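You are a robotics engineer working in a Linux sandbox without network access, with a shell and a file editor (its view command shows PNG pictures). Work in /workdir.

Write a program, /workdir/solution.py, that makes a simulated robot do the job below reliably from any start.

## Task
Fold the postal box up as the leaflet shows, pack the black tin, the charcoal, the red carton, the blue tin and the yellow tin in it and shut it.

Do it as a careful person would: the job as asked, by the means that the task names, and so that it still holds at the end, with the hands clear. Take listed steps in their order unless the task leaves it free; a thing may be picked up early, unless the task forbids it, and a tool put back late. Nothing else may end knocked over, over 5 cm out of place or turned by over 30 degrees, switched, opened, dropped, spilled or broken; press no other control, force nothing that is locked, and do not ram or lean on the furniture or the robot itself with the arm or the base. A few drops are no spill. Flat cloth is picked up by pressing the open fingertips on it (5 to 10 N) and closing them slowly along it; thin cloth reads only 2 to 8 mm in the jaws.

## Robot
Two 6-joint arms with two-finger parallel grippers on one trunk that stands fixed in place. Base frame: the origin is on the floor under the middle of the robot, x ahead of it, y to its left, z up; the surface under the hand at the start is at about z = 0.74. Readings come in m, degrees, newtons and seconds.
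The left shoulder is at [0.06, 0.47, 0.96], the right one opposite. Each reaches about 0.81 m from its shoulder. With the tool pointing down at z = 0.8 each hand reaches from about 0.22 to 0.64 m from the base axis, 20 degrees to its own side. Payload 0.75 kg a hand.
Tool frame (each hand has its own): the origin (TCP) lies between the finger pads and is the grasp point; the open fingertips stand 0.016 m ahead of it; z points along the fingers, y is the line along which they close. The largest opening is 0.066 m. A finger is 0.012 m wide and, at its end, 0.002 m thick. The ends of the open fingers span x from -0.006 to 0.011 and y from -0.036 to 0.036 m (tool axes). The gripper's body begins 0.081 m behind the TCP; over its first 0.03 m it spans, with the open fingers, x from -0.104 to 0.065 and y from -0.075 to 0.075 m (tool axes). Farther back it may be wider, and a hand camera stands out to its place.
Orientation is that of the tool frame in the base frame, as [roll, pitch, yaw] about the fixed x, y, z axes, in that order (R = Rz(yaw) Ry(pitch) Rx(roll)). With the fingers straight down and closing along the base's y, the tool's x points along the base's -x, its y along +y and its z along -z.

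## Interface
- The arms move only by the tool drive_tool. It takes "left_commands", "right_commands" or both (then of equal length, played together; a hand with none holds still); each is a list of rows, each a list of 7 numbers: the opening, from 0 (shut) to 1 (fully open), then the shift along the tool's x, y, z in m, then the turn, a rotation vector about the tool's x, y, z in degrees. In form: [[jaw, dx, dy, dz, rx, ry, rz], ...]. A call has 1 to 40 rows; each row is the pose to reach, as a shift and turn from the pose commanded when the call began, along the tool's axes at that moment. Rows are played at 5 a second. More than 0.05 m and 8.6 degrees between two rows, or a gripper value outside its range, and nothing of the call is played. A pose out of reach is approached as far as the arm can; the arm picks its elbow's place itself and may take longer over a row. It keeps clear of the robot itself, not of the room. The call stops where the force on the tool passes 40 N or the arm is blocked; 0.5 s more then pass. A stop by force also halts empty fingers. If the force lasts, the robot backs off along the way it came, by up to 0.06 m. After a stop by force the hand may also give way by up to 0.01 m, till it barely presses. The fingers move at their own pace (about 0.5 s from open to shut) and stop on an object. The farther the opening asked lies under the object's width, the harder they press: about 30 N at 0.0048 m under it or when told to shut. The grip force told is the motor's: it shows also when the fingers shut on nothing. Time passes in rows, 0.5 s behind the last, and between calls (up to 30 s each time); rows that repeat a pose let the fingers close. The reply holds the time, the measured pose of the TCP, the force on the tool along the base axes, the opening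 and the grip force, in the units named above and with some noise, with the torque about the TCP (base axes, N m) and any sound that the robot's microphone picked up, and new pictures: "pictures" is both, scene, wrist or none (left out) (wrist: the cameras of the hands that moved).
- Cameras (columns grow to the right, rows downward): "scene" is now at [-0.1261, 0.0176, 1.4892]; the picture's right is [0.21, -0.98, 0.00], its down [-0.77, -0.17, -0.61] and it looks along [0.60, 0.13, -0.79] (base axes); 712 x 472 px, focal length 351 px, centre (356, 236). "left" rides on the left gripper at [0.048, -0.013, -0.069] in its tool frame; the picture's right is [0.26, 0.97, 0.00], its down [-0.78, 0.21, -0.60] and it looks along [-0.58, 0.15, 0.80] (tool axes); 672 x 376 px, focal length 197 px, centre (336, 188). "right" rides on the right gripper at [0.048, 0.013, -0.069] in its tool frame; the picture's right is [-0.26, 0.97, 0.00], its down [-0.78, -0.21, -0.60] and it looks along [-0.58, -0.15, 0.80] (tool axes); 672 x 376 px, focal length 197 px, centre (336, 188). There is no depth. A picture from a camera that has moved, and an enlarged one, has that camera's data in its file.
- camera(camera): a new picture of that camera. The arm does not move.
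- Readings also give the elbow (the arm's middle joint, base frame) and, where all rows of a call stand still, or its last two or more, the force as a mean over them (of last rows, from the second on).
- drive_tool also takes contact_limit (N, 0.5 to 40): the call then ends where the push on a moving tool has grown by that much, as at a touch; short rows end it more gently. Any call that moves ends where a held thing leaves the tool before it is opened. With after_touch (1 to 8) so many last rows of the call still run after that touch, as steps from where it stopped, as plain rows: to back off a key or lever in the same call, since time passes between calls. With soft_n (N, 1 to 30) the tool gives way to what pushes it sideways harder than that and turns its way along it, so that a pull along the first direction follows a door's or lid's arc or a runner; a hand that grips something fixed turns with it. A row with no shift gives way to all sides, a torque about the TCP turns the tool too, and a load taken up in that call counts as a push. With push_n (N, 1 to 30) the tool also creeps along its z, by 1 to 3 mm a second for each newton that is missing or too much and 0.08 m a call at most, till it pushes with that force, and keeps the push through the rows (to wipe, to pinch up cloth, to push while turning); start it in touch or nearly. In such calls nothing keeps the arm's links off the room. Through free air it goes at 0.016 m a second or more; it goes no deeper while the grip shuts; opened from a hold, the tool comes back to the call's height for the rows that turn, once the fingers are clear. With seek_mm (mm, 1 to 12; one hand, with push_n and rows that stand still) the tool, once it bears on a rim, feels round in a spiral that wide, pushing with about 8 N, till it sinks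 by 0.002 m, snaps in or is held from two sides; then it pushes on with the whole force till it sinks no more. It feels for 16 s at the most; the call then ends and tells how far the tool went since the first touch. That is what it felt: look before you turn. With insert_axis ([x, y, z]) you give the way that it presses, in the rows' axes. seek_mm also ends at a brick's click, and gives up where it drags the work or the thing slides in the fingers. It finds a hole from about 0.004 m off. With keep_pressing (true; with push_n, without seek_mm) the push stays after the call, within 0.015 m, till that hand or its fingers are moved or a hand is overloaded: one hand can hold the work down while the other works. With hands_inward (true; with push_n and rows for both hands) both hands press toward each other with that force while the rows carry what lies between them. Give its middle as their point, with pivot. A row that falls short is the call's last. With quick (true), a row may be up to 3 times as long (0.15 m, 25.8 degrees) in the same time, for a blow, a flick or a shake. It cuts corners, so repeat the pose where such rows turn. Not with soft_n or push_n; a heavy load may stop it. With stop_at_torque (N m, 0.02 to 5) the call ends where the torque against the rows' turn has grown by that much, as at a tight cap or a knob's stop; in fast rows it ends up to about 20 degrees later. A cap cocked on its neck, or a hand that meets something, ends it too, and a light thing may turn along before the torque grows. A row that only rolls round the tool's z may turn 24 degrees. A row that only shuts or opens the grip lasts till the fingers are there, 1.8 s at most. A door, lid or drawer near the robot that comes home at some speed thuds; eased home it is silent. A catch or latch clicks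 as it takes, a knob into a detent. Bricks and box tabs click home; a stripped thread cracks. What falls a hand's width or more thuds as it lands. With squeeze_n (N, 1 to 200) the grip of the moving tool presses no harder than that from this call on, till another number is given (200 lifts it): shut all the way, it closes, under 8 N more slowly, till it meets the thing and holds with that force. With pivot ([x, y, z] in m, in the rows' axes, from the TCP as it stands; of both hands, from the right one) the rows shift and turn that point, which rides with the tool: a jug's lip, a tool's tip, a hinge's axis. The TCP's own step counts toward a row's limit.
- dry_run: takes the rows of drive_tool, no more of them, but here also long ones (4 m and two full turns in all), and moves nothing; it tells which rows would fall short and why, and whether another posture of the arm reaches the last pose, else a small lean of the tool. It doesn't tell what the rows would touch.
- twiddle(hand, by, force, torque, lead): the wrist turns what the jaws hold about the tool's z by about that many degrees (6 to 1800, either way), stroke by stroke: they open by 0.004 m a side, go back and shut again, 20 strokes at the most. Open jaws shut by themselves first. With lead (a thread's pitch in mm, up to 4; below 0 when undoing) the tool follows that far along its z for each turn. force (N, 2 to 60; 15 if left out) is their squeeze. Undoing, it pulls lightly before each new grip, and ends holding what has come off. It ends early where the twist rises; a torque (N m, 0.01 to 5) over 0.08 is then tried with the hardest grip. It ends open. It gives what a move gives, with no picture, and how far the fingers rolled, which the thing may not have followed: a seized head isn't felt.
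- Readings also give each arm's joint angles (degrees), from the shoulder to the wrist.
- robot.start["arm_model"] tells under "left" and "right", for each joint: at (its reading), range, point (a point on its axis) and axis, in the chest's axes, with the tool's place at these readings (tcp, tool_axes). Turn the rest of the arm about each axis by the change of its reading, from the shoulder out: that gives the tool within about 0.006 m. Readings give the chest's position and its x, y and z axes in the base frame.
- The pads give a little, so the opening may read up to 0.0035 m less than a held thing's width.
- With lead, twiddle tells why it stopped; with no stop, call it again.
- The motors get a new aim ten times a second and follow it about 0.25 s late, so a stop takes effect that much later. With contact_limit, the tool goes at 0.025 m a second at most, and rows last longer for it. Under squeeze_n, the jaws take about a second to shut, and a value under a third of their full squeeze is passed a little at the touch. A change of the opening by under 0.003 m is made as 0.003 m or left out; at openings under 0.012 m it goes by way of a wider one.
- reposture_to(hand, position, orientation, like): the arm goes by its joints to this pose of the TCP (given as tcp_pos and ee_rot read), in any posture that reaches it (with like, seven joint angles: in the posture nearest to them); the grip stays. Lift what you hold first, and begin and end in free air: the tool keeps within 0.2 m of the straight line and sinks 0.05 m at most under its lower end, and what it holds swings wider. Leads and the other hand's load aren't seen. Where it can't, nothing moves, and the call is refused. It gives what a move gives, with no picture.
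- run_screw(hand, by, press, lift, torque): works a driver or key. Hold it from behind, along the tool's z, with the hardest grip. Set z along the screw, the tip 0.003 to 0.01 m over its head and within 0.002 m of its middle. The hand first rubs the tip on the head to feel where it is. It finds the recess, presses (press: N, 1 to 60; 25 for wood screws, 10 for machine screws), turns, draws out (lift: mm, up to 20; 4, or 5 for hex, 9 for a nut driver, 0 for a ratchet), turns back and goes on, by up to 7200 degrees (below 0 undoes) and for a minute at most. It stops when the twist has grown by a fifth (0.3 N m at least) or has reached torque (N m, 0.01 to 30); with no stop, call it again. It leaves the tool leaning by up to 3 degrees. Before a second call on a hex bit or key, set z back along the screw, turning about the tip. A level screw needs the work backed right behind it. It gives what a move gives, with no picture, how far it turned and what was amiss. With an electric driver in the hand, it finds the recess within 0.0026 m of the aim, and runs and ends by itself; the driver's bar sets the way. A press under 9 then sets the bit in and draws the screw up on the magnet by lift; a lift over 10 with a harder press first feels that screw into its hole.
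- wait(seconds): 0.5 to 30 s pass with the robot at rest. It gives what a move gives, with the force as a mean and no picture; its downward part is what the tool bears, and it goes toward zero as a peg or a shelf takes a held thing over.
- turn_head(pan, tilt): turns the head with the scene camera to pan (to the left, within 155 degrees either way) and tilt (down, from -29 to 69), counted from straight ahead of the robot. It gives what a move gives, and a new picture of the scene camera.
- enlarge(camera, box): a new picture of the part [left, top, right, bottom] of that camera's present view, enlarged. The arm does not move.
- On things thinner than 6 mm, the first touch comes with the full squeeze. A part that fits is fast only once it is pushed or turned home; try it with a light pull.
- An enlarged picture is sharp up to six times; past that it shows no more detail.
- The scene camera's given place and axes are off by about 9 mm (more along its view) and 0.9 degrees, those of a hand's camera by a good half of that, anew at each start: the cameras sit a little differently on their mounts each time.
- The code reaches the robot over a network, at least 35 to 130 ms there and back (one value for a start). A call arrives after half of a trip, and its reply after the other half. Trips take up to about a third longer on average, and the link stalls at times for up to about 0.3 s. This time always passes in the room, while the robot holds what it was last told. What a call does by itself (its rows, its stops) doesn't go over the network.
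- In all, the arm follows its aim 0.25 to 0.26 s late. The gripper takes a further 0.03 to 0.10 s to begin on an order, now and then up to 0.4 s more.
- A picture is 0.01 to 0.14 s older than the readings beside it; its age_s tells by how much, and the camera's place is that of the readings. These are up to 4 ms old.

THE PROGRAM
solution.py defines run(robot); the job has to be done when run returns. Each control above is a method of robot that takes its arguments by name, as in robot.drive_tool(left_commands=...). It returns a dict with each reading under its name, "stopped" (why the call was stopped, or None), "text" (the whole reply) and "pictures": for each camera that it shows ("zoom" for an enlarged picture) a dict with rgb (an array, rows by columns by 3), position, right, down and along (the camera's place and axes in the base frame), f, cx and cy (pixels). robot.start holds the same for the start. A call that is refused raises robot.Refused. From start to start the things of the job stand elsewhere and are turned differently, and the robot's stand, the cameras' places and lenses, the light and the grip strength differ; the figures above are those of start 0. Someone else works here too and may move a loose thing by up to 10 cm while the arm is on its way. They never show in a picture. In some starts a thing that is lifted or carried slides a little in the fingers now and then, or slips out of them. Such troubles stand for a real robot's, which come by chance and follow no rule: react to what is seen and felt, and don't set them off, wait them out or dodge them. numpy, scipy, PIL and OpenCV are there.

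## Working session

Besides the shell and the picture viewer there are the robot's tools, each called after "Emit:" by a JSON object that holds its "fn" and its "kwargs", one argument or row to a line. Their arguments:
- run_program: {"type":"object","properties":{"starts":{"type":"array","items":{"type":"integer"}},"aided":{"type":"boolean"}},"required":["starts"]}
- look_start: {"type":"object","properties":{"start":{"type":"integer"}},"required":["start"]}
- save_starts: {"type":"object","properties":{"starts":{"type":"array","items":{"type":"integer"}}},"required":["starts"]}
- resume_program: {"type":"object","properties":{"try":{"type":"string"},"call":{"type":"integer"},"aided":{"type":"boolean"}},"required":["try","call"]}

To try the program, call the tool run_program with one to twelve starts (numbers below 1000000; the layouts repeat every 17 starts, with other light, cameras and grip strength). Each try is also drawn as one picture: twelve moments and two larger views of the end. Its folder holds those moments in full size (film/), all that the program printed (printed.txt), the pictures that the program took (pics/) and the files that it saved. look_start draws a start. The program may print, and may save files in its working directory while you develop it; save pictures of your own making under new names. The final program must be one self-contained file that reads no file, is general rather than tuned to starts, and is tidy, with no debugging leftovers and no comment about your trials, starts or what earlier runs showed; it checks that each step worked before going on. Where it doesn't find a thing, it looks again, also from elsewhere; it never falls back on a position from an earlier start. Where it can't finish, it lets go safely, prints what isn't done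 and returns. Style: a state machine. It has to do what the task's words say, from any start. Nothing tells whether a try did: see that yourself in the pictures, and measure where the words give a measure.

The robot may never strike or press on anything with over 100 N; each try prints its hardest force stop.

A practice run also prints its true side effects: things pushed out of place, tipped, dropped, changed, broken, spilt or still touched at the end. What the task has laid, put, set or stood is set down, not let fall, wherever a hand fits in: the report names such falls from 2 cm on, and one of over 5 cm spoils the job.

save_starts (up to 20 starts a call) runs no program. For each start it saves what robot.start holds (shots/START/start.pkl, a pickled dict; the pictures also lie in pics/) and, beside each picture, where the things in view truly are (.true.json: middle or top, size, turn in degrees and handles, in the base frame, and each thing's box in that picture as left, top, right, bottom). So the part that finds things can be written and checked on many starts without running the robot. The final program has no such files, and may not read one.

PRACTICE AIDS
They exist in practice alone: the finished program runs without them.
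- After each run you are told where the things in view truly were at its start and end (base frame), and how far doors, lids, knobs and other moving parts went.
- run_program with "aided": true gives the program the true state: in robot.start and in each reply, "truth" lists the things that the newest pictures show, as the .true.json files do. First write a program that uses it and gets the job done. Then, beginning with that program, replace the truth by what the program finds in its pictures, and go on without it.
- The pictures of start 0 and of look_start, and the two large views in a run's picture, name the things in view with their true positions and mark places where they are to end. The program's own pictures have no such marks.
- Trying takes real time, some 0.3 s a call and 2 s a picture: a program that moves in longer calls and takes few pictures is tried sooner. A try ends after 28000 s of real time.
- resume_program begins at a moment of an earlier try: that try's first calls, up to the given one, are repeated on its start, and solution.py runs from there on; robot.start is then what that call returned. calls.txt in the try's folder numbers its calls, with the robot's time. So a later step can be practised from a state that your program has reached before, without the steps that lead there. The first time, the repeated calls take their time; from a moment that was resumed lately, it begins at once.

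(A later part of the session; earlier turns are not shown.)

```bash
cd /workdir; ls; ls src dev; wc -l src/*.py
```

```text
__pycache__
dev
pics
runs
shots
solution.py
src
start0
dev:
ba.py
c1.py
camerr.py
dbg.py
e1.py
e10.py
e11.py
e12.py
e13.py
e14.py
e15.py
e16.py
e2.py
e3.py
e4.py
e5.py
e6.py
e7.py
e8.py
e9.py
fake.py
kin.py
lib0.py
m1.py
m2.py
m3.py
mk.py
mk.sh
mont.py
off.py
rect.py
rig1.py
s1.py
s2.py
s3.py
see.py

src:
a_geom.py
b_arm.py
c_model.py
d_see.py
e_sight.py
f_sides.py
  118 src/a_geom.py
  301 src/b_arm.py
  157 src/c_model.py
  189 src/d_see.py
  103 src/e_sight.py
  152 src/f_sides.py
 1020 total
```

```bash
cd /workdir; cat src/a_geom.py src/b_arm.py
```

```text
import copy
import math
from collections import namedtuple

import cv2
import numpy as np
from scipy.optimize import least_squares
from scipy.spatial.transform import Rotation

# ---------------------------------------------------------------- geometry

X, Y, Z = np.eye(3)


def sin(a):
    return np.sin(np.radians(a))


def cos(a):
    return np.cos(np.radians(a))


def unit(v):
    v = np.asarray(v, float)
    return v / np.linalg.norm(v)


def turn(axis, angle):
    """Rotation matrix about a unit axis; all angles are in degrees."""
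    x, y, z = axis
    k = np.array([[0, -z, y], [z, 0, -x], [-y, x, 0]], float)
    a = math.radians(angle)
    return np.eye(3) + math.sin(a) * k + (1 - math.cos(a)) * k @ k


def from_rotvec(v):
    return Rotation.from_rotvec(np.asarray(v, float), degrees=True).as_matrix()


def to_rotvec(R):
    return Rotation.from_matrix(R).as_rotvec(degrees=True)


def wrap(a):
    return (a + 180) % 360 - 180


def steps(a, b, size):
    """Values from a (left out) to b that lie at most size apart."""
    return np.linspace(a, b, max(1, math.ceil(abs(b - a) / size)) + 1)[1:]


# -------------------------------------------------------------- kinematics

SHOULDER = {'left': np.array([0.06, 0.47, 0.96]), 'right': np.array([0.06, -0.47, 0.96])}
MIRROR = {'left': -1, 'right': 1}
UPPER_ARM, FOREARM, HAND = np.array([0.0595, 0, 0.3]), 0.3, 0.1998
JOINT_RANGE = np.array([[-172, 172], [-100, 68.5], [35, 174], [-172, 172], [-102, 123], [-170, 170]], float)
JOINT_STIFFNESS = np.array([150, 260, 220, 30, 128, 15.0])
OPEN = 0.066
TIP = np.array([0.0025, 0, 0.0155])
HAND_CORNERS = np.array([(x, y, z) for x, w in ((-0.104, 0.025), (0.0, 0.075), (0.065, 0.015))
                         for y in (-w, w) for z in (-0.081, -0.111)])
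HAND_POINTS = np.vstack([HAND_CORNERS, [(0.055, y, -0.06) for y in (-0.02, 0.02)],
                         [(x, y, z) for x in (-0.04, 0.04) for y in (-0.04, 0.04) for z in (-0.16, -0.22)],
                         [(x * f, side * (0.035 + 0.035 * f), 0.016 - 0.09 * f)
                          for f in (0, 0.33, 0.67, 1) for x in (-0.03, 0.03) for side in (-1, 0, 1)]])
PARKING = {'left': (0.28, 0.45, 0.95), 'right': (0.28, -0.58, 0.95)}
PLATE_EDGE, PLATE_TOP, TABLE = 0.186, 0.853, 0.74


def forward(hand, q):
    m = MIRROR[hand]
    R = turn(Z, m * q[0]) @ turn(Y, q[1])
    elbow = SHOULDER[hand] + R @ UPPER_ARM
    R = R @ turn(Y, q[2])
    wrist = elbow + R[:, 2] * FOREARM
    R = R @ turn(Z, m * q[3]) @ turn(Y, q[4]) @ turn(Z, m * q[5])
    return wrist + R[:, 2] * HAND, R


def inverse(hand, p, R, near=None):
    m = MIRROR[hand]
    w = p - R[:, 2] * HAND - SHOULDER[hand]
    upper = np.linalg.norm(UPPER_ARM)
    bend = math.degrees(math.atan2(UPPER_ARM[0], UPPER_ARM[2]))
    el = math.acos(np.clip((w @ w - upper ** 2 - FOREARM ** 2) / (2 * upper * FOREARM), -1, 1))
    lean = math.atan2(math.hypot(w[0], w[1]), w[2]) - math.atan2(FOREARM * math.sin(el), upper + FOREARM * math.cos(el))
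    q1, q2, q3 = math.degrees(math.atan2(w[1], w[0])), math.degrees(lean) - bend, math.degrees(el) + bend
    M = (turn(Z, q1) @ turn(Y, q2 + q3)).T @ R
    q4, q5, q6 = np.degrees([math.atan2(M[1, 2], M[0, 2]), math.acos(np.clip(M[2, 2], -1, 1)),
                             math.atan2(M[2, 1], -M[2, 0])])
    q = np.array([m * q1, q2, q3, m * q4, q5, m * q6])
    if near is None:
        return q
    flipped = np.array([*q[:3], wrap(q[3] + 180), -q5, wrap(q[5] + 180)])
    return min(q, flipped, key=lambda c: np.abs(c - near).sum())


def jacobian(hand, q):
    p, R = forward(hand, q)
    J = np.zeros((6, 6))
    for k in range(6):
        p1, R1 = forward(hand, q + 0.01 * np.eye(6)[k])
        J[:3, k] = (p1 - p) / math.radians(0.01)
        D = R1 @ R.T
        J[3:, k] = np.array([D[2, 1], D[0, 2], D[1, 0]]) / math.radians(0.01)
    return J


def joint_lag(hand, q):
    """Sag of the joints and half the width of their friction band, in degrees."""
    p, R = forward(hand, q)
    r = np.hypot(*(p - 0.7 * HAND * R[:, 2] - SHOULDER[hand])[:2])
    return (np.array([-0.02, 0.03 + 2.85 * r, 0.3, 0, 0, 0]),
            np.array([0.13, 0.78 + 0.95 * r, 0.35, 0.25, 0.33, 0.2]))


# -------------------------------------------------------------------- arms

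class Setback(Exception):
    """A step went wrong; the hands have to get clear and the step be tried again."""


# A waypoint: tool position and axes, opening to ask for, and the wrench the tool is to exert.
Way = namedtuple('Way', 'p R opening wrench')
NO_WRENCH = np.zeros(6)


def tool_axes(across, lean=0.0, pitch=0.0):
    """Fingers down and closing along `across`; the tips lean that way and pitch to its left."""
    y = unit(across)
    R = np.column_stack([np.cross(y, -Z), y, -Z])
    return turn(np.cross(y, Z), lean) @ turn(y, pitch) @ R


def tip_way(point, R, opening, finger=0, force=None, ask=None):
    """Waypoint with the tip of one finger (-1 or 1 along the tool's y; 0: between them) at a point."""
    offset = R @ (TIP + Y * finger * opening / 2)
    wrench = NO_WRENCH if force is None else np.r_[force, np.cross(offset, force)]
    return Way(np.asarray(point, float) - offset, R, opening if ask is None else ask, wrench)


def outward(hand, p):
    return unit((p - SHOULDER[hand]) * (1, 1, 0))


def camera_axes(picture):
    return np.column_stack([picture['right'], picture['down'], picture['along']])


def shifted(way, d):
    return way._replace(p=way.p + d)


class Arm:
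    """One arm. Its soft joints trail their aim, so each aim is led by the expected lag.

    Waypoints are true poses; `errors` holds how the arm and its camera differ from their readings.
    They are given for a tool whose y axis may point either way along the closing line;
    `flip` tells which of the two the wrist really takes.
    """

    # Joint offsets (6), shift (3) and tilt (2) of the shoulder, stretch of the links, turn (3) and shift (3) of the camera.
    ERROR_SPREAD = np.array([0.6, 1, 1, 2, 3, 2, *[0.008] * 3, 0.4, 0.4, 0.012, *[0.4] * 3, *[0.006] * 3])

    def __init__(self, rig, hand):
        self.rig, self.hand = rig, hand
        self.errors = np.zeros(len(self.ERROR_SPREAD))
        self.flip = np.eye(3)
        self.aim = self.read()
        self.load = np.zeros(6)
        self.way = Way(*self.aim, self.opening, NO_WRENCH)

    def reading(self, name):
        return self.rig.readings[self.hand + '_' + name]

    def read(self):
        return (np.array(self.reading('tcp_pos')),
                Rotation.from_euler('xyz', self.reading('ee_rot'), degrees=True).as_matrix())

    @property
    def opening(self):
        return self.reading('width')

    @property
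    def joints(self):
        return inverse(self.hand, *self.read(), np.delete(self.reading('joint angles'), 2))

    def pose_at(self, q, errors=None):
        """Where the tool truly is when the joints read q."""
        e = self.errors if errors is None else errors
        p, R = forward(self.hand, q + e[:6])
        shoulder, tilt = SHOULDER[self.hand], turn(X, e[9]) @ turn(Y, e[10])
        wrist = shoulder + e[6:9] + tilt @ (p - R[:, 2] * HAND - shoulder) * (1 + e[11])
        return wrist + tilt @ R[:, 2] * HAND, tilt @ R

    def joints_for(self, way, near=None, flip=None):
        """What the joints read when the tool is truly at the waypoint."""
        e, R = self.errors, way.R @ (self.flip if flip is None else flip)
        shoulder, tilt = SHOULDER[self.hand], turn(X, e[9]) @ turn(Y, e[10])
        wrist = way.p + way.R @ TIP - R @ (TIP + Z * HAND)
        wrist, R = shoulder + tilt.T @ (wrist - shoulder - e[6:9]) / (1 + e[11]), tilt.T @ R
        return inverse(self.hand, wrist + R[:, 2] * HAND, R, near) - e[:6]

    @property
    def here(self):
        """The measured pose as a waypoint."""
        p, R = self.pose_at(self.joints)
        return Way(p + R @ TIP - R @ self.flip @ TIP, R @ self.flip, self.way.opening, NO_WRENCH)

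    def tip(self, finger=0):
        p, R = self.here[:2]
        return p + R @ (TIP + Y * finger * self.opening / 2)

    def camera_pose(self, q, picture, errors=None):
        """The true place and axes of the hand's camera for a picture that was taken at q."""
        e = self.errors if errors is None else errors
        (p0, R0), (p, R) = forward(self.hand, q), self.pose_at(q, e)
        return (p + R @ (R0.T @ (picture['position'] - p0) + e[15:18]),
                R @ turn(X, e[12]) @ turn(Y, e[13]) @ turn(Z, e[14]) @ R0.T @ camera_axes(picture))

    def load_of(self, q, way):
        """How far the joints have to be aimed beyond q for the tool to exert the waypoint's wrench."""
        if not way.wrench.any():
            return np.zeros(6)
        return np.degrees(jacobian(self.hand, q).T @ way.wrench / JOINT_STIFFNESS)

    def strain(self, ways, flip):
        """How near the waypoints come to the arm's limits, the robot's plate and the table; over 0 is too near."""
        worst, q = -1e3, None
        for way in ways:
            last, q = q, self.joints_for(way, q, flip)
            jump = 0 if last is None else np.abs(q - last)[[3, 5]].max()
            aim = q + self.load_of(q, way)
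            p, R = forward(self.hand, q)
            x, _, z = (p + HAND_CORNERS @ R.T).T
            corners = way.p + HAND_CORNERS @ (way.R @ flip).T
            crowding = max(np.minimum(PLATE_EDGE - x, PLATE_TOP - z).max(), TABLE + 0.004 - corners[:, 2].min(),
                           corners[:, 0].max() - self.rig.far_limit)
            worst = max(worst, (JOINT_RANGE[:, 0] - aim).max(), (aim - JOINT_RANGE[:, 1]).max(), jump - 200,
                        crowding * 1000)
        return worst

    def best_flip(self, ways, camera=None):
        """The way round of the wrist for these waypoints; camera is the side for the hand's camera."""
        def cost(flip):
            side = 0 if camera is None else -25 * np.sign((ways[0].R @ flip)[:, 0] @ camera)
            roll = max(abs(self.joints_for(w, None, flip)[5]) for w in ways)
            return 1000 * (self.strain(ways, flip) > 0) + 4 * side + roll
        return min(np.eye(3), turn(Z, 180), key=cost)

    def can(self, ways):
        return min(self.strain(ways, flip) for flip in (np.eye(3), turn(Z, 180))) <= 0

    def first_that_fits(self, ways_for, options):
        """The first of the options whose waypoints lie within the arm's reach."""
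        for option in options:
            if self.can(ways_for(option)):
                return option
        raise Setback(f'out of the {self.hand} arm\'s reach')

    def clearance(self, q0, q1):
        """The least room that the hand has on the joints' straight way between two postures."""
        poses = (self.pose_at(q0 + t * (q1 - q0)) for t in np.linspace(0, 1, 14))
        return self.rig.room(np.vstack([p + HAND_POINTS @ R.T for p, R in poses])).min()

    def route(self, q0, q1):
        """Postures that lead from one to another, by way of higher ones where that gives more room."""
        def raised(q, h):
            p, R = self.pose_at(q)
            return self.joints_for(Way(p + h * (Z - 0.3 * outward(self.hand, p)), R, 0, NO_WRENCH), q, np.eye(3))

        def room(route):
            within = all(((JOINT_RANGE[:, 0] < q) & (q < JOINT_RANGE[:, 1])).all() for q in route[:-1])
            return min(0.02, *(self.clearance(a, b) for a, b in zip([q0] + route, route))) if within else -1

        routes = [[q1]] + [r for h in (0.06, 0.12, 0.18) for r in
                           ([raised(q0, h), q1], [raised(q1, h), q1], [raised(q0, h), raised(q1, h), q1])]
        enough = min(0.02, self.clearance(q0, q0), self.clearance(q1, q1)) - 0.002
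        return next((r for r in routes if room(r) >= enough), None) or max(routes, key=room)

    def reposture(self, q, halvings=3):
        p, R = forward(self.hand, q)
        try:
            self.rig.call('reposture_to', hand=self.hand, position=p.tolist(), like=np.insert(q, 2, 0).tolist(),
                          orientation=Rotation.from_matrix(R).as_euler('xyz', degrees=True).tolist())
            self.aim = p, R
        except Setback:
            if not halvings:
                raise
            self.reposture((self.joints + q) / 2, halvings - 1)
            self.reposture(q, halvings - 1)

    def jump(self, way, then=(), camera=None, flip=None):
        """Go by the joints to a waypoint in free air, in a posture that suits the waypoints after it."""
        flip = self.best_flip([way, *then], camera) if flip is None else flip
        if self.strain([way, *then], flip) > 0:
            raise Setback(f'out of the {self.hand} arm\'s reach')
        for q in self.route(self.joints, self.joints_for(way, None, flip)):
            self.reposture(q)
        self.flip, self.load = flip, np.zeros(6)
        self.way = way._replace(opening=self.way.opening, wrench=NO_WRENCH)

    def park(self):
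        """Go to where the arm hides nothing from the head's camera."""
        way = tip_way(PARKING[self.hand], tool_axes(Y), OPEN)
        if np.linalg.norm(self.way.p - way.p) > 0.01:
            self.jump(way)

    def path(self, ways, step=0.03, twist=6.5):
        """The waypoints with more put between them, one for each row."""
        out, a = [], self.way
        for b in ways:
            v = to_rotvec(a.R.T @ b.R)
            n = max(1, math.ceil(max(np.linalg.norm(b.p - a.p) / step, np.linalg.norm(v) / twist)))
            for k in range(1, n + 1):
                t = k / n
                out.append(Way(a.p + t * (b.p - a.p), a.R @ from_rotvec(t * v),
                               a.opening + t * (b.opening - a.opening), a.wrench + t * (b.wrench - a.wrench)))
            a = b
        return out

    def lead(self, path):
        """The aims that make the arm follow a path."""
        q = self.joints
        aim = inverse(self.hand, *self.aim, q) - self.load
        aims = []
        for way in path:
            goal = self.joints_for(way, q)
            sag, play = joint_lag(self.hand, goal)
            moving = np.clip(np.abs(goal - q) / 0.12, 0, 1)
            resting = np.clip(aim, goal - sag - play, goal - sag + play)
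            aim = moving * (goal - sag + play * np.sign(goal - q)) + (1 - moving) * resting
            q = np.where(moving >= 1, goal, q)
            self.load = self.load_of(goal, way)
            aims.append((*forward(self.hand, aim + self.load), way.opening))
        self.way = path[-1]
        return aims

    def move(self, *ways, step=0.03, twist=6.5, **options):
        return self.rig.follow({self: self.path(ways, step, twist)}, **options)

    def shift(self, d, **options):
        return self.move(shifted(self.way, d), **options)

    def grip(self, opening, rows=3, **options):
        return self.move(*[self.way._replace(opening=opening)] * rows, **options)

    def land(self, finger=0, depth=0.03):
        """Lower the hand till a fingertip bears on something; returns where that tip is."""
        for _ in range(math.ceil(depth / 0.005)):
            before = self.tip(finger)[2]
            self.shift(-0.005 * Z, step=0.0025)
            if self.here.p[2] - self.way.p[2] > 0.003 and before - self.tip(finger)[2] < 0.0025:
                self.way = self.here
                return self.tip(finger)
        raise Setback('felt nothing under the finger')

    def press(self, force, finger=0):
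        """Bear on the work with the fingertip where it stands."""
        way = tip_way(self.tip(finger), self.here.R, self.opening, finger, force, self.way.opening)
        self.move(way._replace(wrench=way.wrench / 2), way)


class Rig:
    """The robot with its two arms and its latest readings."""

    def __init__(self, robot):
        self.robot, self.readings = robot, robot.start
        self.left, self.right = Arm(self, 'left'), Arm(self, 'right')
        self.box, self.far_limit = None, 0.6

    def call(self, name, **arguments):
        try:
            reply = getattr(self.robot, name)(**arguments)
        except self.robot.Refused as refusal:
            raise Setback(f'{name} was refused: {refusal}')
        if 'left_tcp_pos' in reply:
            self.readings = reply
        self.note(name, reply)
        return reply

    def room(self, points):
        """How far each point is from the box, the things on the table and what stands behind them."""
        gap = np.minimum(points[:, 2] - TABLE - 0.03, np.maximum(self.far_limit - points[:, 0], points[:, 2] - 1.05))
        return gap if self.box is None else np.minimum(gap, self.box.distance(points))

    def note(self, name, reply):
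        pass

    def follow(self, paths, **options):
        """Play the arms' paths together."""
        n = max(len(path) for path in paths.values())
        aims = {arm: [arm.aim] + arm.lead(path + path[-1:] * (n - len(path))) for arm, path in paths.items()}
        rows = {arm: [] for arm in paths}
        for k in range(n):
            moves = {arm: (a[k + 1][0] - a[k][0], to_rotvec(a[k][1].T @ a[k + 1][1])) for arm, a in aims.items()}
            parts = max(1, *(math.ceil(max(np.linalg.norm(d) / 0.049, np.linalg.norm(v) / 8.4))
                             for d, v in moves.values()))
            for arm, (d, v) in moves.items():
                p, R = aims[arm][k][:2]
                rows[arm] += [(p + d * i / parts, R @ from_rotvec(v * i / parts), aims[arm][k + 1][2])
                              for i in range(1, parts + 1)]
        for start in range(0, len(next(iter(rows.values()))), 40):
            commands = {}
            for arm, all_rows in rows.items():
                p0, R0 = arm.aim
                part = all_rows[start:start + 40]
                commands[arm.hand + '_commands'] = [
                    [float(np.clip(w / OPEN, 0, 1)), *(R0.T @ (p - p0)).tolist(), *to_rotvec(R0.T @ R).tolist()]
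                    for p, R, w in part]
                arm.aim = part[-1][:2]
            reply = self.call('drive_tool', **commands, **options)
            if reply['stopped'] or 'out of reach' in reply['text']:
                raise Setback(reply['stopped'] or 'a hand fell short of its path')
        return reply
```

```bash
cd /workdir; cat src/c_model.py src/d_see.py
```

```text
# ------------------------------------------------------- the box as a model
# The blank's frame: origin under the middle of its floor, x toward the near side, y toward the lid.

CARD = 0.003
HALF_X, HALF_Y, WALL = 0.0965, 0.0815, 0.0467
EAR_Y, LID_X, LID_Y, FLAP_Y, TOP_Y, INNER_Y = 0.078, 0.092, 0.1294, 0.281, -0.1296, -0.1362
TABS = 0.032, 0.073
NEAR, FAR, FRONT, BACK = 1, -1, -1, 1


class Panel:
    """A convex piece of the blank. Its outline begins and ends on the crease that it hangs on."""

    def __init__(self, parent, outline):
        self.parent = parent
        self.outline = np.column_stack([outline, np.zeros(len(outline))])
        middle = self.outline.mean(axis=0)
        self.sides = list(zip(self.outline, np.roll(self.outline, -1, axis=0)))
        normals = [unit(np.cross(b - a, Z)) for a, b in self.sides]
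        self.normals = np.array([n * np.sign(n @ (a - middle)) for n, a in zip(normals, self.outline)])
        self.pivot, self.axis = self.outline[0], np.cross(Z, self.normals[-1])

    def beyond(self, points):
        """How far each point lies outside the outline; below 0 inside."""
        return (points @ self.normals.T - (self.outline * self.normals).sum(axis=1)).max(axis=1)


def make_panels():
    def both(*half):
        return [*half, *[(-x, y) for x, y in reversed(half)]]

    panels = {
        'floor': Panel(None, both((HALF_X, -HALF_Y), (HALF_X, HALF_Y))),
        'front': Panel('floor', both((0.0962, -HALF_Y), (0.0962, TOP_Y))),
        'top': Panel('front', both((0.0925, TOP_Y), (0.0925, INNER_Y))),
        'inner': Panel('top', both((0.0923, INNER_Y), (0.0898, -0.1803))),
        'back': Panel('floor', both((0.0955, HALF_Y), (0.0955, LID_Y))),
        'lid': Panel('back', both((LID_X, LID_Y), (LID_X, FLAP_Y))),
        'flap': Panel('lid', both((0.0868, FLAP_Y), (0.0753, 0.3208))),
    }
    for s in (NEAR, FAR):
        def half(*points):
            return [(s * x, y) for x, y in points]
        rim = HALF_X + WALL
        panels['side', s] = Panel('floor', half((HALF_X, -EAR_Y), (rim, -EAR_Y), (rim, EAR_Y), (HALF_X, EAR_Y)))
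        for t, end in ((FRONT, 0.1366), (BACK, 0.1326)):
            panels['ear', s, t] = Panel(('side', s), half(
                (0.0988, t * EAR_Y), (0.0988, t * end), (0.1312, t * end), (0.1413, t * (end - 0.0196)),
                (0.1413, t * EAR_Y)))
        panels['wing', s] = Panel('lid', half(
            (LID_X, 0.135), (0.0995, 0.1365), (0.1065, 0.1415), (0.1149, 0.150), (0.123, 0.1625), (0.1312, 0.1785),
            (0.1312, 0.2592), (LID_X, 0.2744)))
    return panels


PANELS = make_panels()


def make_rims(spacing=0.005):
    """Points along each panel's outline: place, outward normal, and the crease it lies on, if any."""
    rims = {}
    for name, panel in PANELS.items():
        rim = []
        for k, ((a, b), normal) in enumerate(zip(panel.sides, panel.normals)):
            crease = name if k == len(panel.sides) - 1 and panel.parent else None
            for other, child in PANELS.items():
                if child.parent == name and child.normals[-1] @ normal < -0.999:
                    crease = other
            n = max(1, round(np.linalg.norm(b - a) / spacing))
            rim += [(a + (b - a) * (i + 0.5) / n, normal, crease) for i in range(n)]
        rims[name] = [r for r in rim if not (name == 'inner' and TABS[0] < abs(r[0][0]) < TABS[1] and r[2] is None)]
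    for s in (NEAR, FAR):
        for x in s * np.arange(TABS[0] + 0.006, TABS[1] - 0.005, spacing):
            rims['floor'] += [(np.array([x, -0.0766, 0]), Y, None), (np.array([x, -0.0722, 0]), -Y, None)]
    return {name: (np.array([r[0] for r in rim]), np.array([r[1] for r in rim]), [r[2] for r in rim])
            for name, rim in rims.items()}


RIMS = make_rims()


class Box:
    """Where the blank lies and how far each of its creases is folded."""

    def __init__(self, values):
        self.values = {**dict.fromkeys(PANELS, 0.0), 'z': TABLE, 'roll': 0.0, 'pitch': 0.0, **values}
        v = self.values
        self.centre = np.array([v['x'], v['y'], v['z']])
        self.R = turn(Z, v['yaw']) @ turn(Y, v['pitch']) @ turn(X, v['roll'])
        self.x, self.y = self.R[:, 0], self.R[:, 1]
        self.frames = {}

    def __getitem__(self, name):
        return self.values[name]

    def __call__(self, x, y, z=0.0):
        return self.centre + self.R @ (x, y, z)

    def but(self, values):
        return Box({**self.values, **values})

    def frame(self, name):
        """Turn and shift that take a panel's middle plane from the flat blank to the room."""
        if name not in self.frames:
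            panel = PANELS[name]
            if panel.parent is None:
                self.frames[name] = self.R, self(0, 0, CARD / 2)
            else:
                R, p = self.frame(panel.parent)
                fold = turn(panel.axis, self[name])
                self.frames[name] = R @ fold, p + R @ (panel.pivot - fold @ panel.pivot)
        return self.frames[name]

    def on(self, name, x, y, z=0.0):
        """Where a point of the flat blank is now."""
        R, p = self.frame(name)
        return p + R @ (x, y, z)

    def place(self, name, points):
        R, p = self.frame(name)
        return points @ R.T + p

    def distance(self, points, names=PANELS):
        """Roughly how far each point is from the nearest of these panels."""
        gaps = []
        for name in names:
            panel, (R, p) = PANELS[name], self.frame(name)
            local = (points - p) @ R
            gaps.append(np.hypot(np.maximum(panel.beyond(local), 0), local[:, 2]))
        return np.min(gaps, axis=0) - CARD / 2

    def hides(self, points, eye, skip):
        """Which of the points lie behind a panel as seen from the eye."""
        hidden = np.zeros(len(points), bool)
        for name, panel in PANELS.items():
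            if name != skip:
                R, p = self.frame(name)
                local, e = (points - p) @ R, (eye - p) @ R
                through = (local[:, 2] * e[2] < 0) & (np.abs(local[:, 2]) > 0.001)
                if through.any():
                    q = local[through]
                    hidden[through] |= panel.beyond(q + (e - q) * (q[:, 2] / (q[:, 2] - e[2]))[:, None]) < 0.002
        return hidden

    def edges(self, eye, names=PANELS):
        """The points on the panels' outlines that are in view, on the face turned to the eye."""
        found = {}
        for name in names:
            points, normals, creases = RIMS[name]
            R, p = self.frame(name)
            points = points + Z * CARD / 2 * np.sign((eye - p) @ R[:, 2])
            keep = np.array([c is None or abs(self[c]) > 40 for c in creases])
            keep &= ~self.hides(self.place(name, points), eye, name)
            if keep.any():
                found[name] = points[keep], normals[keep]
        return found

# ------------------------------------------------------------------- seeing

class View:
    """A picture with its camera. R holds the picture's right, its down and the way it looks."""

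    def __init__(self, picture, eye=None, R=None):
        self.eye = np.array(picture['position'], float) if eye is None else eye
        self.R = camera_axes(picture) if R is None else R
        self.f, self.middle = picture['f'], np.array([picture['cx'], picture['cy']]) - 0.5
        self.rgb = np.asarray(picture['rgb'], np.float32)
        self.smooth = cv2.GaussianBlur(self.rgb, (0, 0), 0.7)
        r, g, b = cv2.split(self.smooth + 6)
        warm = (r > 1.3 * b) & (r > 1.08 * g) & (r < 1.55 * g) & (g > 1.12 * b)
        self.bright = np.percentile(g[warm], 75) if warm.any() else 150.0
        dark = (r < 0.3 * self.bright).astype(np.uint8)
        robot = cv2.dilate(cv2.morphologyEx(dark, cv2.MORPH_OPEN, np.ones((7, 7), np.uint8)), np.ones((5, 5), np.uint8))
        self.card = (warm & (robot == 0)).astype(np.float32)
        self.clear = 1 - robot.astype(np.float32)

    def seen_from(self, eye, R):
        view = copy.copy(self)
        view.eye, view.R = eye, R
        return view

    def project(self, points):
        d = (points - self.eye) @ self.R
        return self.middle + self.f * d[..., :2] / np.maximum(d[..., 2:], 0.01)

    def on_level(self, pixels, z):
        """Where the rays through these pixels meet a level plane."""
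        d = (np.asarray(pixels, float) - self.middle) / self.f
        d = np.concatenate([d, np.ones_like(d[..., :1])], axis=-1) @ self.R.T
        return self.eye + d * (z - self.eye[2]) / d[..., 2:]

    def sample(self, image, pixels):
        u, v = np.moveaxis(pixels.astype(np.float32), -1, 0)
        return cv2.remap(image, u, v, cv2.INTER_LINEAR)

    def edge_profiles(self, box, edges, reach):
        """For each outline point: its pixel, the normal there, and how much the colour steps along that normal."""
        points = np.vstack([box.place(name, p) for name, (p, n) in edges.items()])
        normals = np.vstack([n @ box.frame(name)[0].T for name, (p, n) in edges.items()])
        tangents = np.vstack([np.cross(n, Z) @ box.frame(name)[0].T for name, (p, n) in edges.items()])
        uv = self.project(points)
        along = self.project(points + 0.0012 * tangents) - uv
        across = along[:, ::-1] * (1, -1) / (np.linalg.norm(along, axis=1, keepdims=True) + 1e-9)
        across *= np.sign(((self.project(points + 0.001 * normals) - uv) * across).sum(axis=1, keepdims=True) + 1e-9)
        line = uv[:, None] + across[:, None] * np.arange(-reach - 3, reach + 4)[:, None]
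        colour = sum(self.sample(self.smooth, line + k * along[:, None]) for k in (-1, 0, 1)) / 3
        change = colour[:, 4:-2] - colour[:, 2:-4]
        step = np.hypot(0.6 * change[..., 1], 1.2 * (change[..., 0] - 1.2 * change[..., 2])) / self.bright
        inside = self.sample(self.card, line)[:, :-6] * self.sample(self.clear, line)[:, 6:]
        in_picture = ((line > 1) & (line < np.array(self.rgb.shape[1::-1]) - 2)).all(axis=2)
        return uv, across, step * inside * in_picture[:, :-6] * in_picture[:, 6:]

    def match(self, box, edges, reach):
        """The nearest strong edge to each outline point: its pixel, its normal and how far to trust it."""
        uv, across, step = self.edge_profiles(box, edges, reach + 1)
        offsets = np.arange(-reach - 1, reach + 2)
        peak = (step >= np.roll(step, 1, axis=1)) & (step >= np.roll(step, -1, axis=1))
        k = (np.sqrt(step) * peak * np.exp(-(offsets / (1.3 * reach)) ** 2))[:, 1:-1].argmax(axis=1) + 1
        a, b, c = (step[np.arange(len(k)), k + i] for i in (-1, 0, 1))
        found = offsets[k] + np.clip((c - a) / (2 * (2 * b - a - c) + 1e-6), -0.5, 0.5)
        return uv + across * found[:, None], across, np.clip((b - 0.04) / 0.08, 0, 1)

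    def agreement(self, box, names=PANELS):
        """The share of the outline that lies on an edge, of the part that the robot doesn't hide."""
        edges = box.edges(self.eye, names)
        if not edges:
            return 0.0
        uv, _, step = self.edge_profiles(box, edges, 1)
        return np.clip((step.max(axis=1) - 0.04) / 0.08, 0, 1).sum() / (self.sample(self.clear, uv[None]).sum() + 5)

    def outline(self, box, edges):
        return self.project(np.vstack([box.place(name, p) for name, (p, n) in edges.items()]))


def align(scene_for, x, spread, reaches):
    """Fit parameters so that outlines fall on the pictures' edges.

    scene_for(x) gives the box and the views; spread is how far each parameter may stray.
    Returns the parameters and the share of the outline that lies on an edge.
    """
    x0, x, spread = np.array(x, float), np.array(x, float), np.array(spread, float)
    share = 0.0
    for reach in reaches:
        box, views = scene_for(x)
        edges = [box.edges(view.eye) for view in views]
        target, across, trust = (np.concatenate(m) for m in
                                 zip(*(view.match(box, e, reach) for view, e in zip(views, edges))))

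        def misses(x):
            box, views = scene_for(x)
            return ((np.vstack([view.outline(box, e) for view, e in zip(views, edges)]) - target) * across).sum(axis=1)

        r = misses(x)
        J = np.column_stack([(misses(x + 0.01 * spread * d) - r) / 0.01 for d in np.eye(len(x))])
        d = np.zeros(len(x))
        for scale in np.maximum(reach * np.array([0.6, 0.4, 0.25, 0.2, 0.15]), 0.6):
            w = trust / (1 + ((r + J @ d) / scale) ** 2) ** 2 / (3 * scale) ** 2
            d = np.linalg.solve(J.T @ (w[:, None] * J) + np.eye(len(x)), -J.T @ (w * r) - (x - x0) / spread)
        x = x + d * spread
        share = (trust * (np.abs(r + J @ d) < 1.2)).mean()
    return x, share


GRID = 0.004
GRID_X, GRID_Y = np.arange(0.10, 0.85, GRID), np.arange(-0.80, 0.50, GRID)


def plan_of(view, image, z=TABLE):
    """An image of the view as seen from straight above; rows run along x, columns along y."""
    x, y = np.meshgrid(GRID_X, GRID_Y, indexing='ij')
    return view.sample(image, view.project(np.stack([x, y, np.full_like(x, z)], axis=-1)))


def shadow(box, eye, corner, shape):
    """Mask of the table's cells that the box hides from the eye, in a grid that begins at this corner."""
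    mask = np.zeros(shape, np.uint8)
    for name, panel in PANELS.items():
        rays = box.place(name, panel.outline) - eye
        cells = ((eye + rays * (TABLE - eye[2]) / rays[:, 2:])[:, :2] - corner) / GRID
        cv2.fillConvexPoly(mask, np.round(cells[:, ::-1] * 16).astype(np.int32), 1, shift=4)
    return mask


def find_box(view, box, yaws):
    """The box, folded as given, as the card-coloured patch of its shape; None if there is none."""
    half, best = 90, (0.5, None)
    plan = cv2.copyMakeBorder(plan_of(view, view.card), *[half] * 4, cv2.BORDER_CONSTANT)
    for yaw in yaws:
        shape = shadow(box.but({'yaw': yaw}), view.eye, box.centre[:2] - half * GRID, (2 * half + 1,) * 2)
        ring = cv2.dilate(shape, np.ones((13, 13), np.uint8)) - shape
        pattern = (shape / shape.sum() - 0.6 * ring / ring.sum()).astype(np.float32)
        _, score, _, (j, i) = cv2.minMaxLoc(cv2.matchTemplate(plan, pattern, cv2.TM_CCORR))
        if score > best[0]:
            best = score, box.but({'x': GRID_X[i], 'y': GRID_Y[j], 'yaw': yaw})
    return best[1]


def carried_by(name):
    """A panel and all that hang on it."""
    return [name] + [n for child, panel in PANELS.items() if panel.parent == name for n in carried_by(child)]


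def best_angle(views, box, name, angles, names=None):
    """The box with one crease at the angle that explains most of the edges."""
    def score(trial):
        total = 0.0
        for view in views:
            edges = trial.edges(view.eye, names or carried_by(name))
            if edges:
                uv, _, step = view.edge_profiles(trial, edges, 2)
                near = (step * [0.6, 0.9, 1, 0.9, 0.6]).max(axis=1)
                total += (np.clip(near / 0.2, 0, 1) - 0.35 * view.sample(view.clear, uv[None])).sum()
        return total - abs(trial[name] - box[name]) / 25
    return max((box.but({name: float(a)}) for a in angles), key=score)


def fit_box(views, box, spreads, reaches):
    """The box with the values named in spreads fitted to the views, and the share of its outline that fits."""
    def scene_for(x):
        return box.but(dict(zip(spreads, x))), views
    x, share = align(scene_for, [box[name] for name in spreads], list(spreads.values()), reaches)
    return scene_for(x)[0], share


def fit_camera(view, box, reaches):
    """The view with its camera moved to where the box looks as it does in the picture."""
    def scene_for(x):
        return box, [view.seen_from(view.eye + x[:3], from_rotvec(x[3:]) @ view.R)]
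    return scene_for(align(scene_for, np.zeros(6), [0.012] * 3 + [1] * 3, reaches)[0])[1][0]


def fit_arm(arm, shots, box, loose):
    """The arm's errors from pictures of the flat blank, as (joints, picture); loose lets the blank move too."""
    views = [View(picture) for _, picture in shots]
    n = len(arm.errors)

    def scene_for(x):
        return (box.but(dict(zip(('x', 'y', 'yaw'), x[n:]))),
                [view.seen_from(*arm.camera_pose(q, picture, x[:n])) for view, (q, picture) in zip(views, shots)])

    start = [*np.zeros(n), box['x'], box['y'], box['yaw']]
    spread = [*arm.ERROR_SPREAD, *np.array([0.02, 0.02, 1.0]) * (1 if loose else 1e-3)]
    x, _ = align(scene_for, start, spread, (45, 35, 28, 20, 14, 10, 7, 5, 3, 2, 2))
    box, views = scene_for(x)
    return x[:n], box, [view.agreement(box) for view in views]
```

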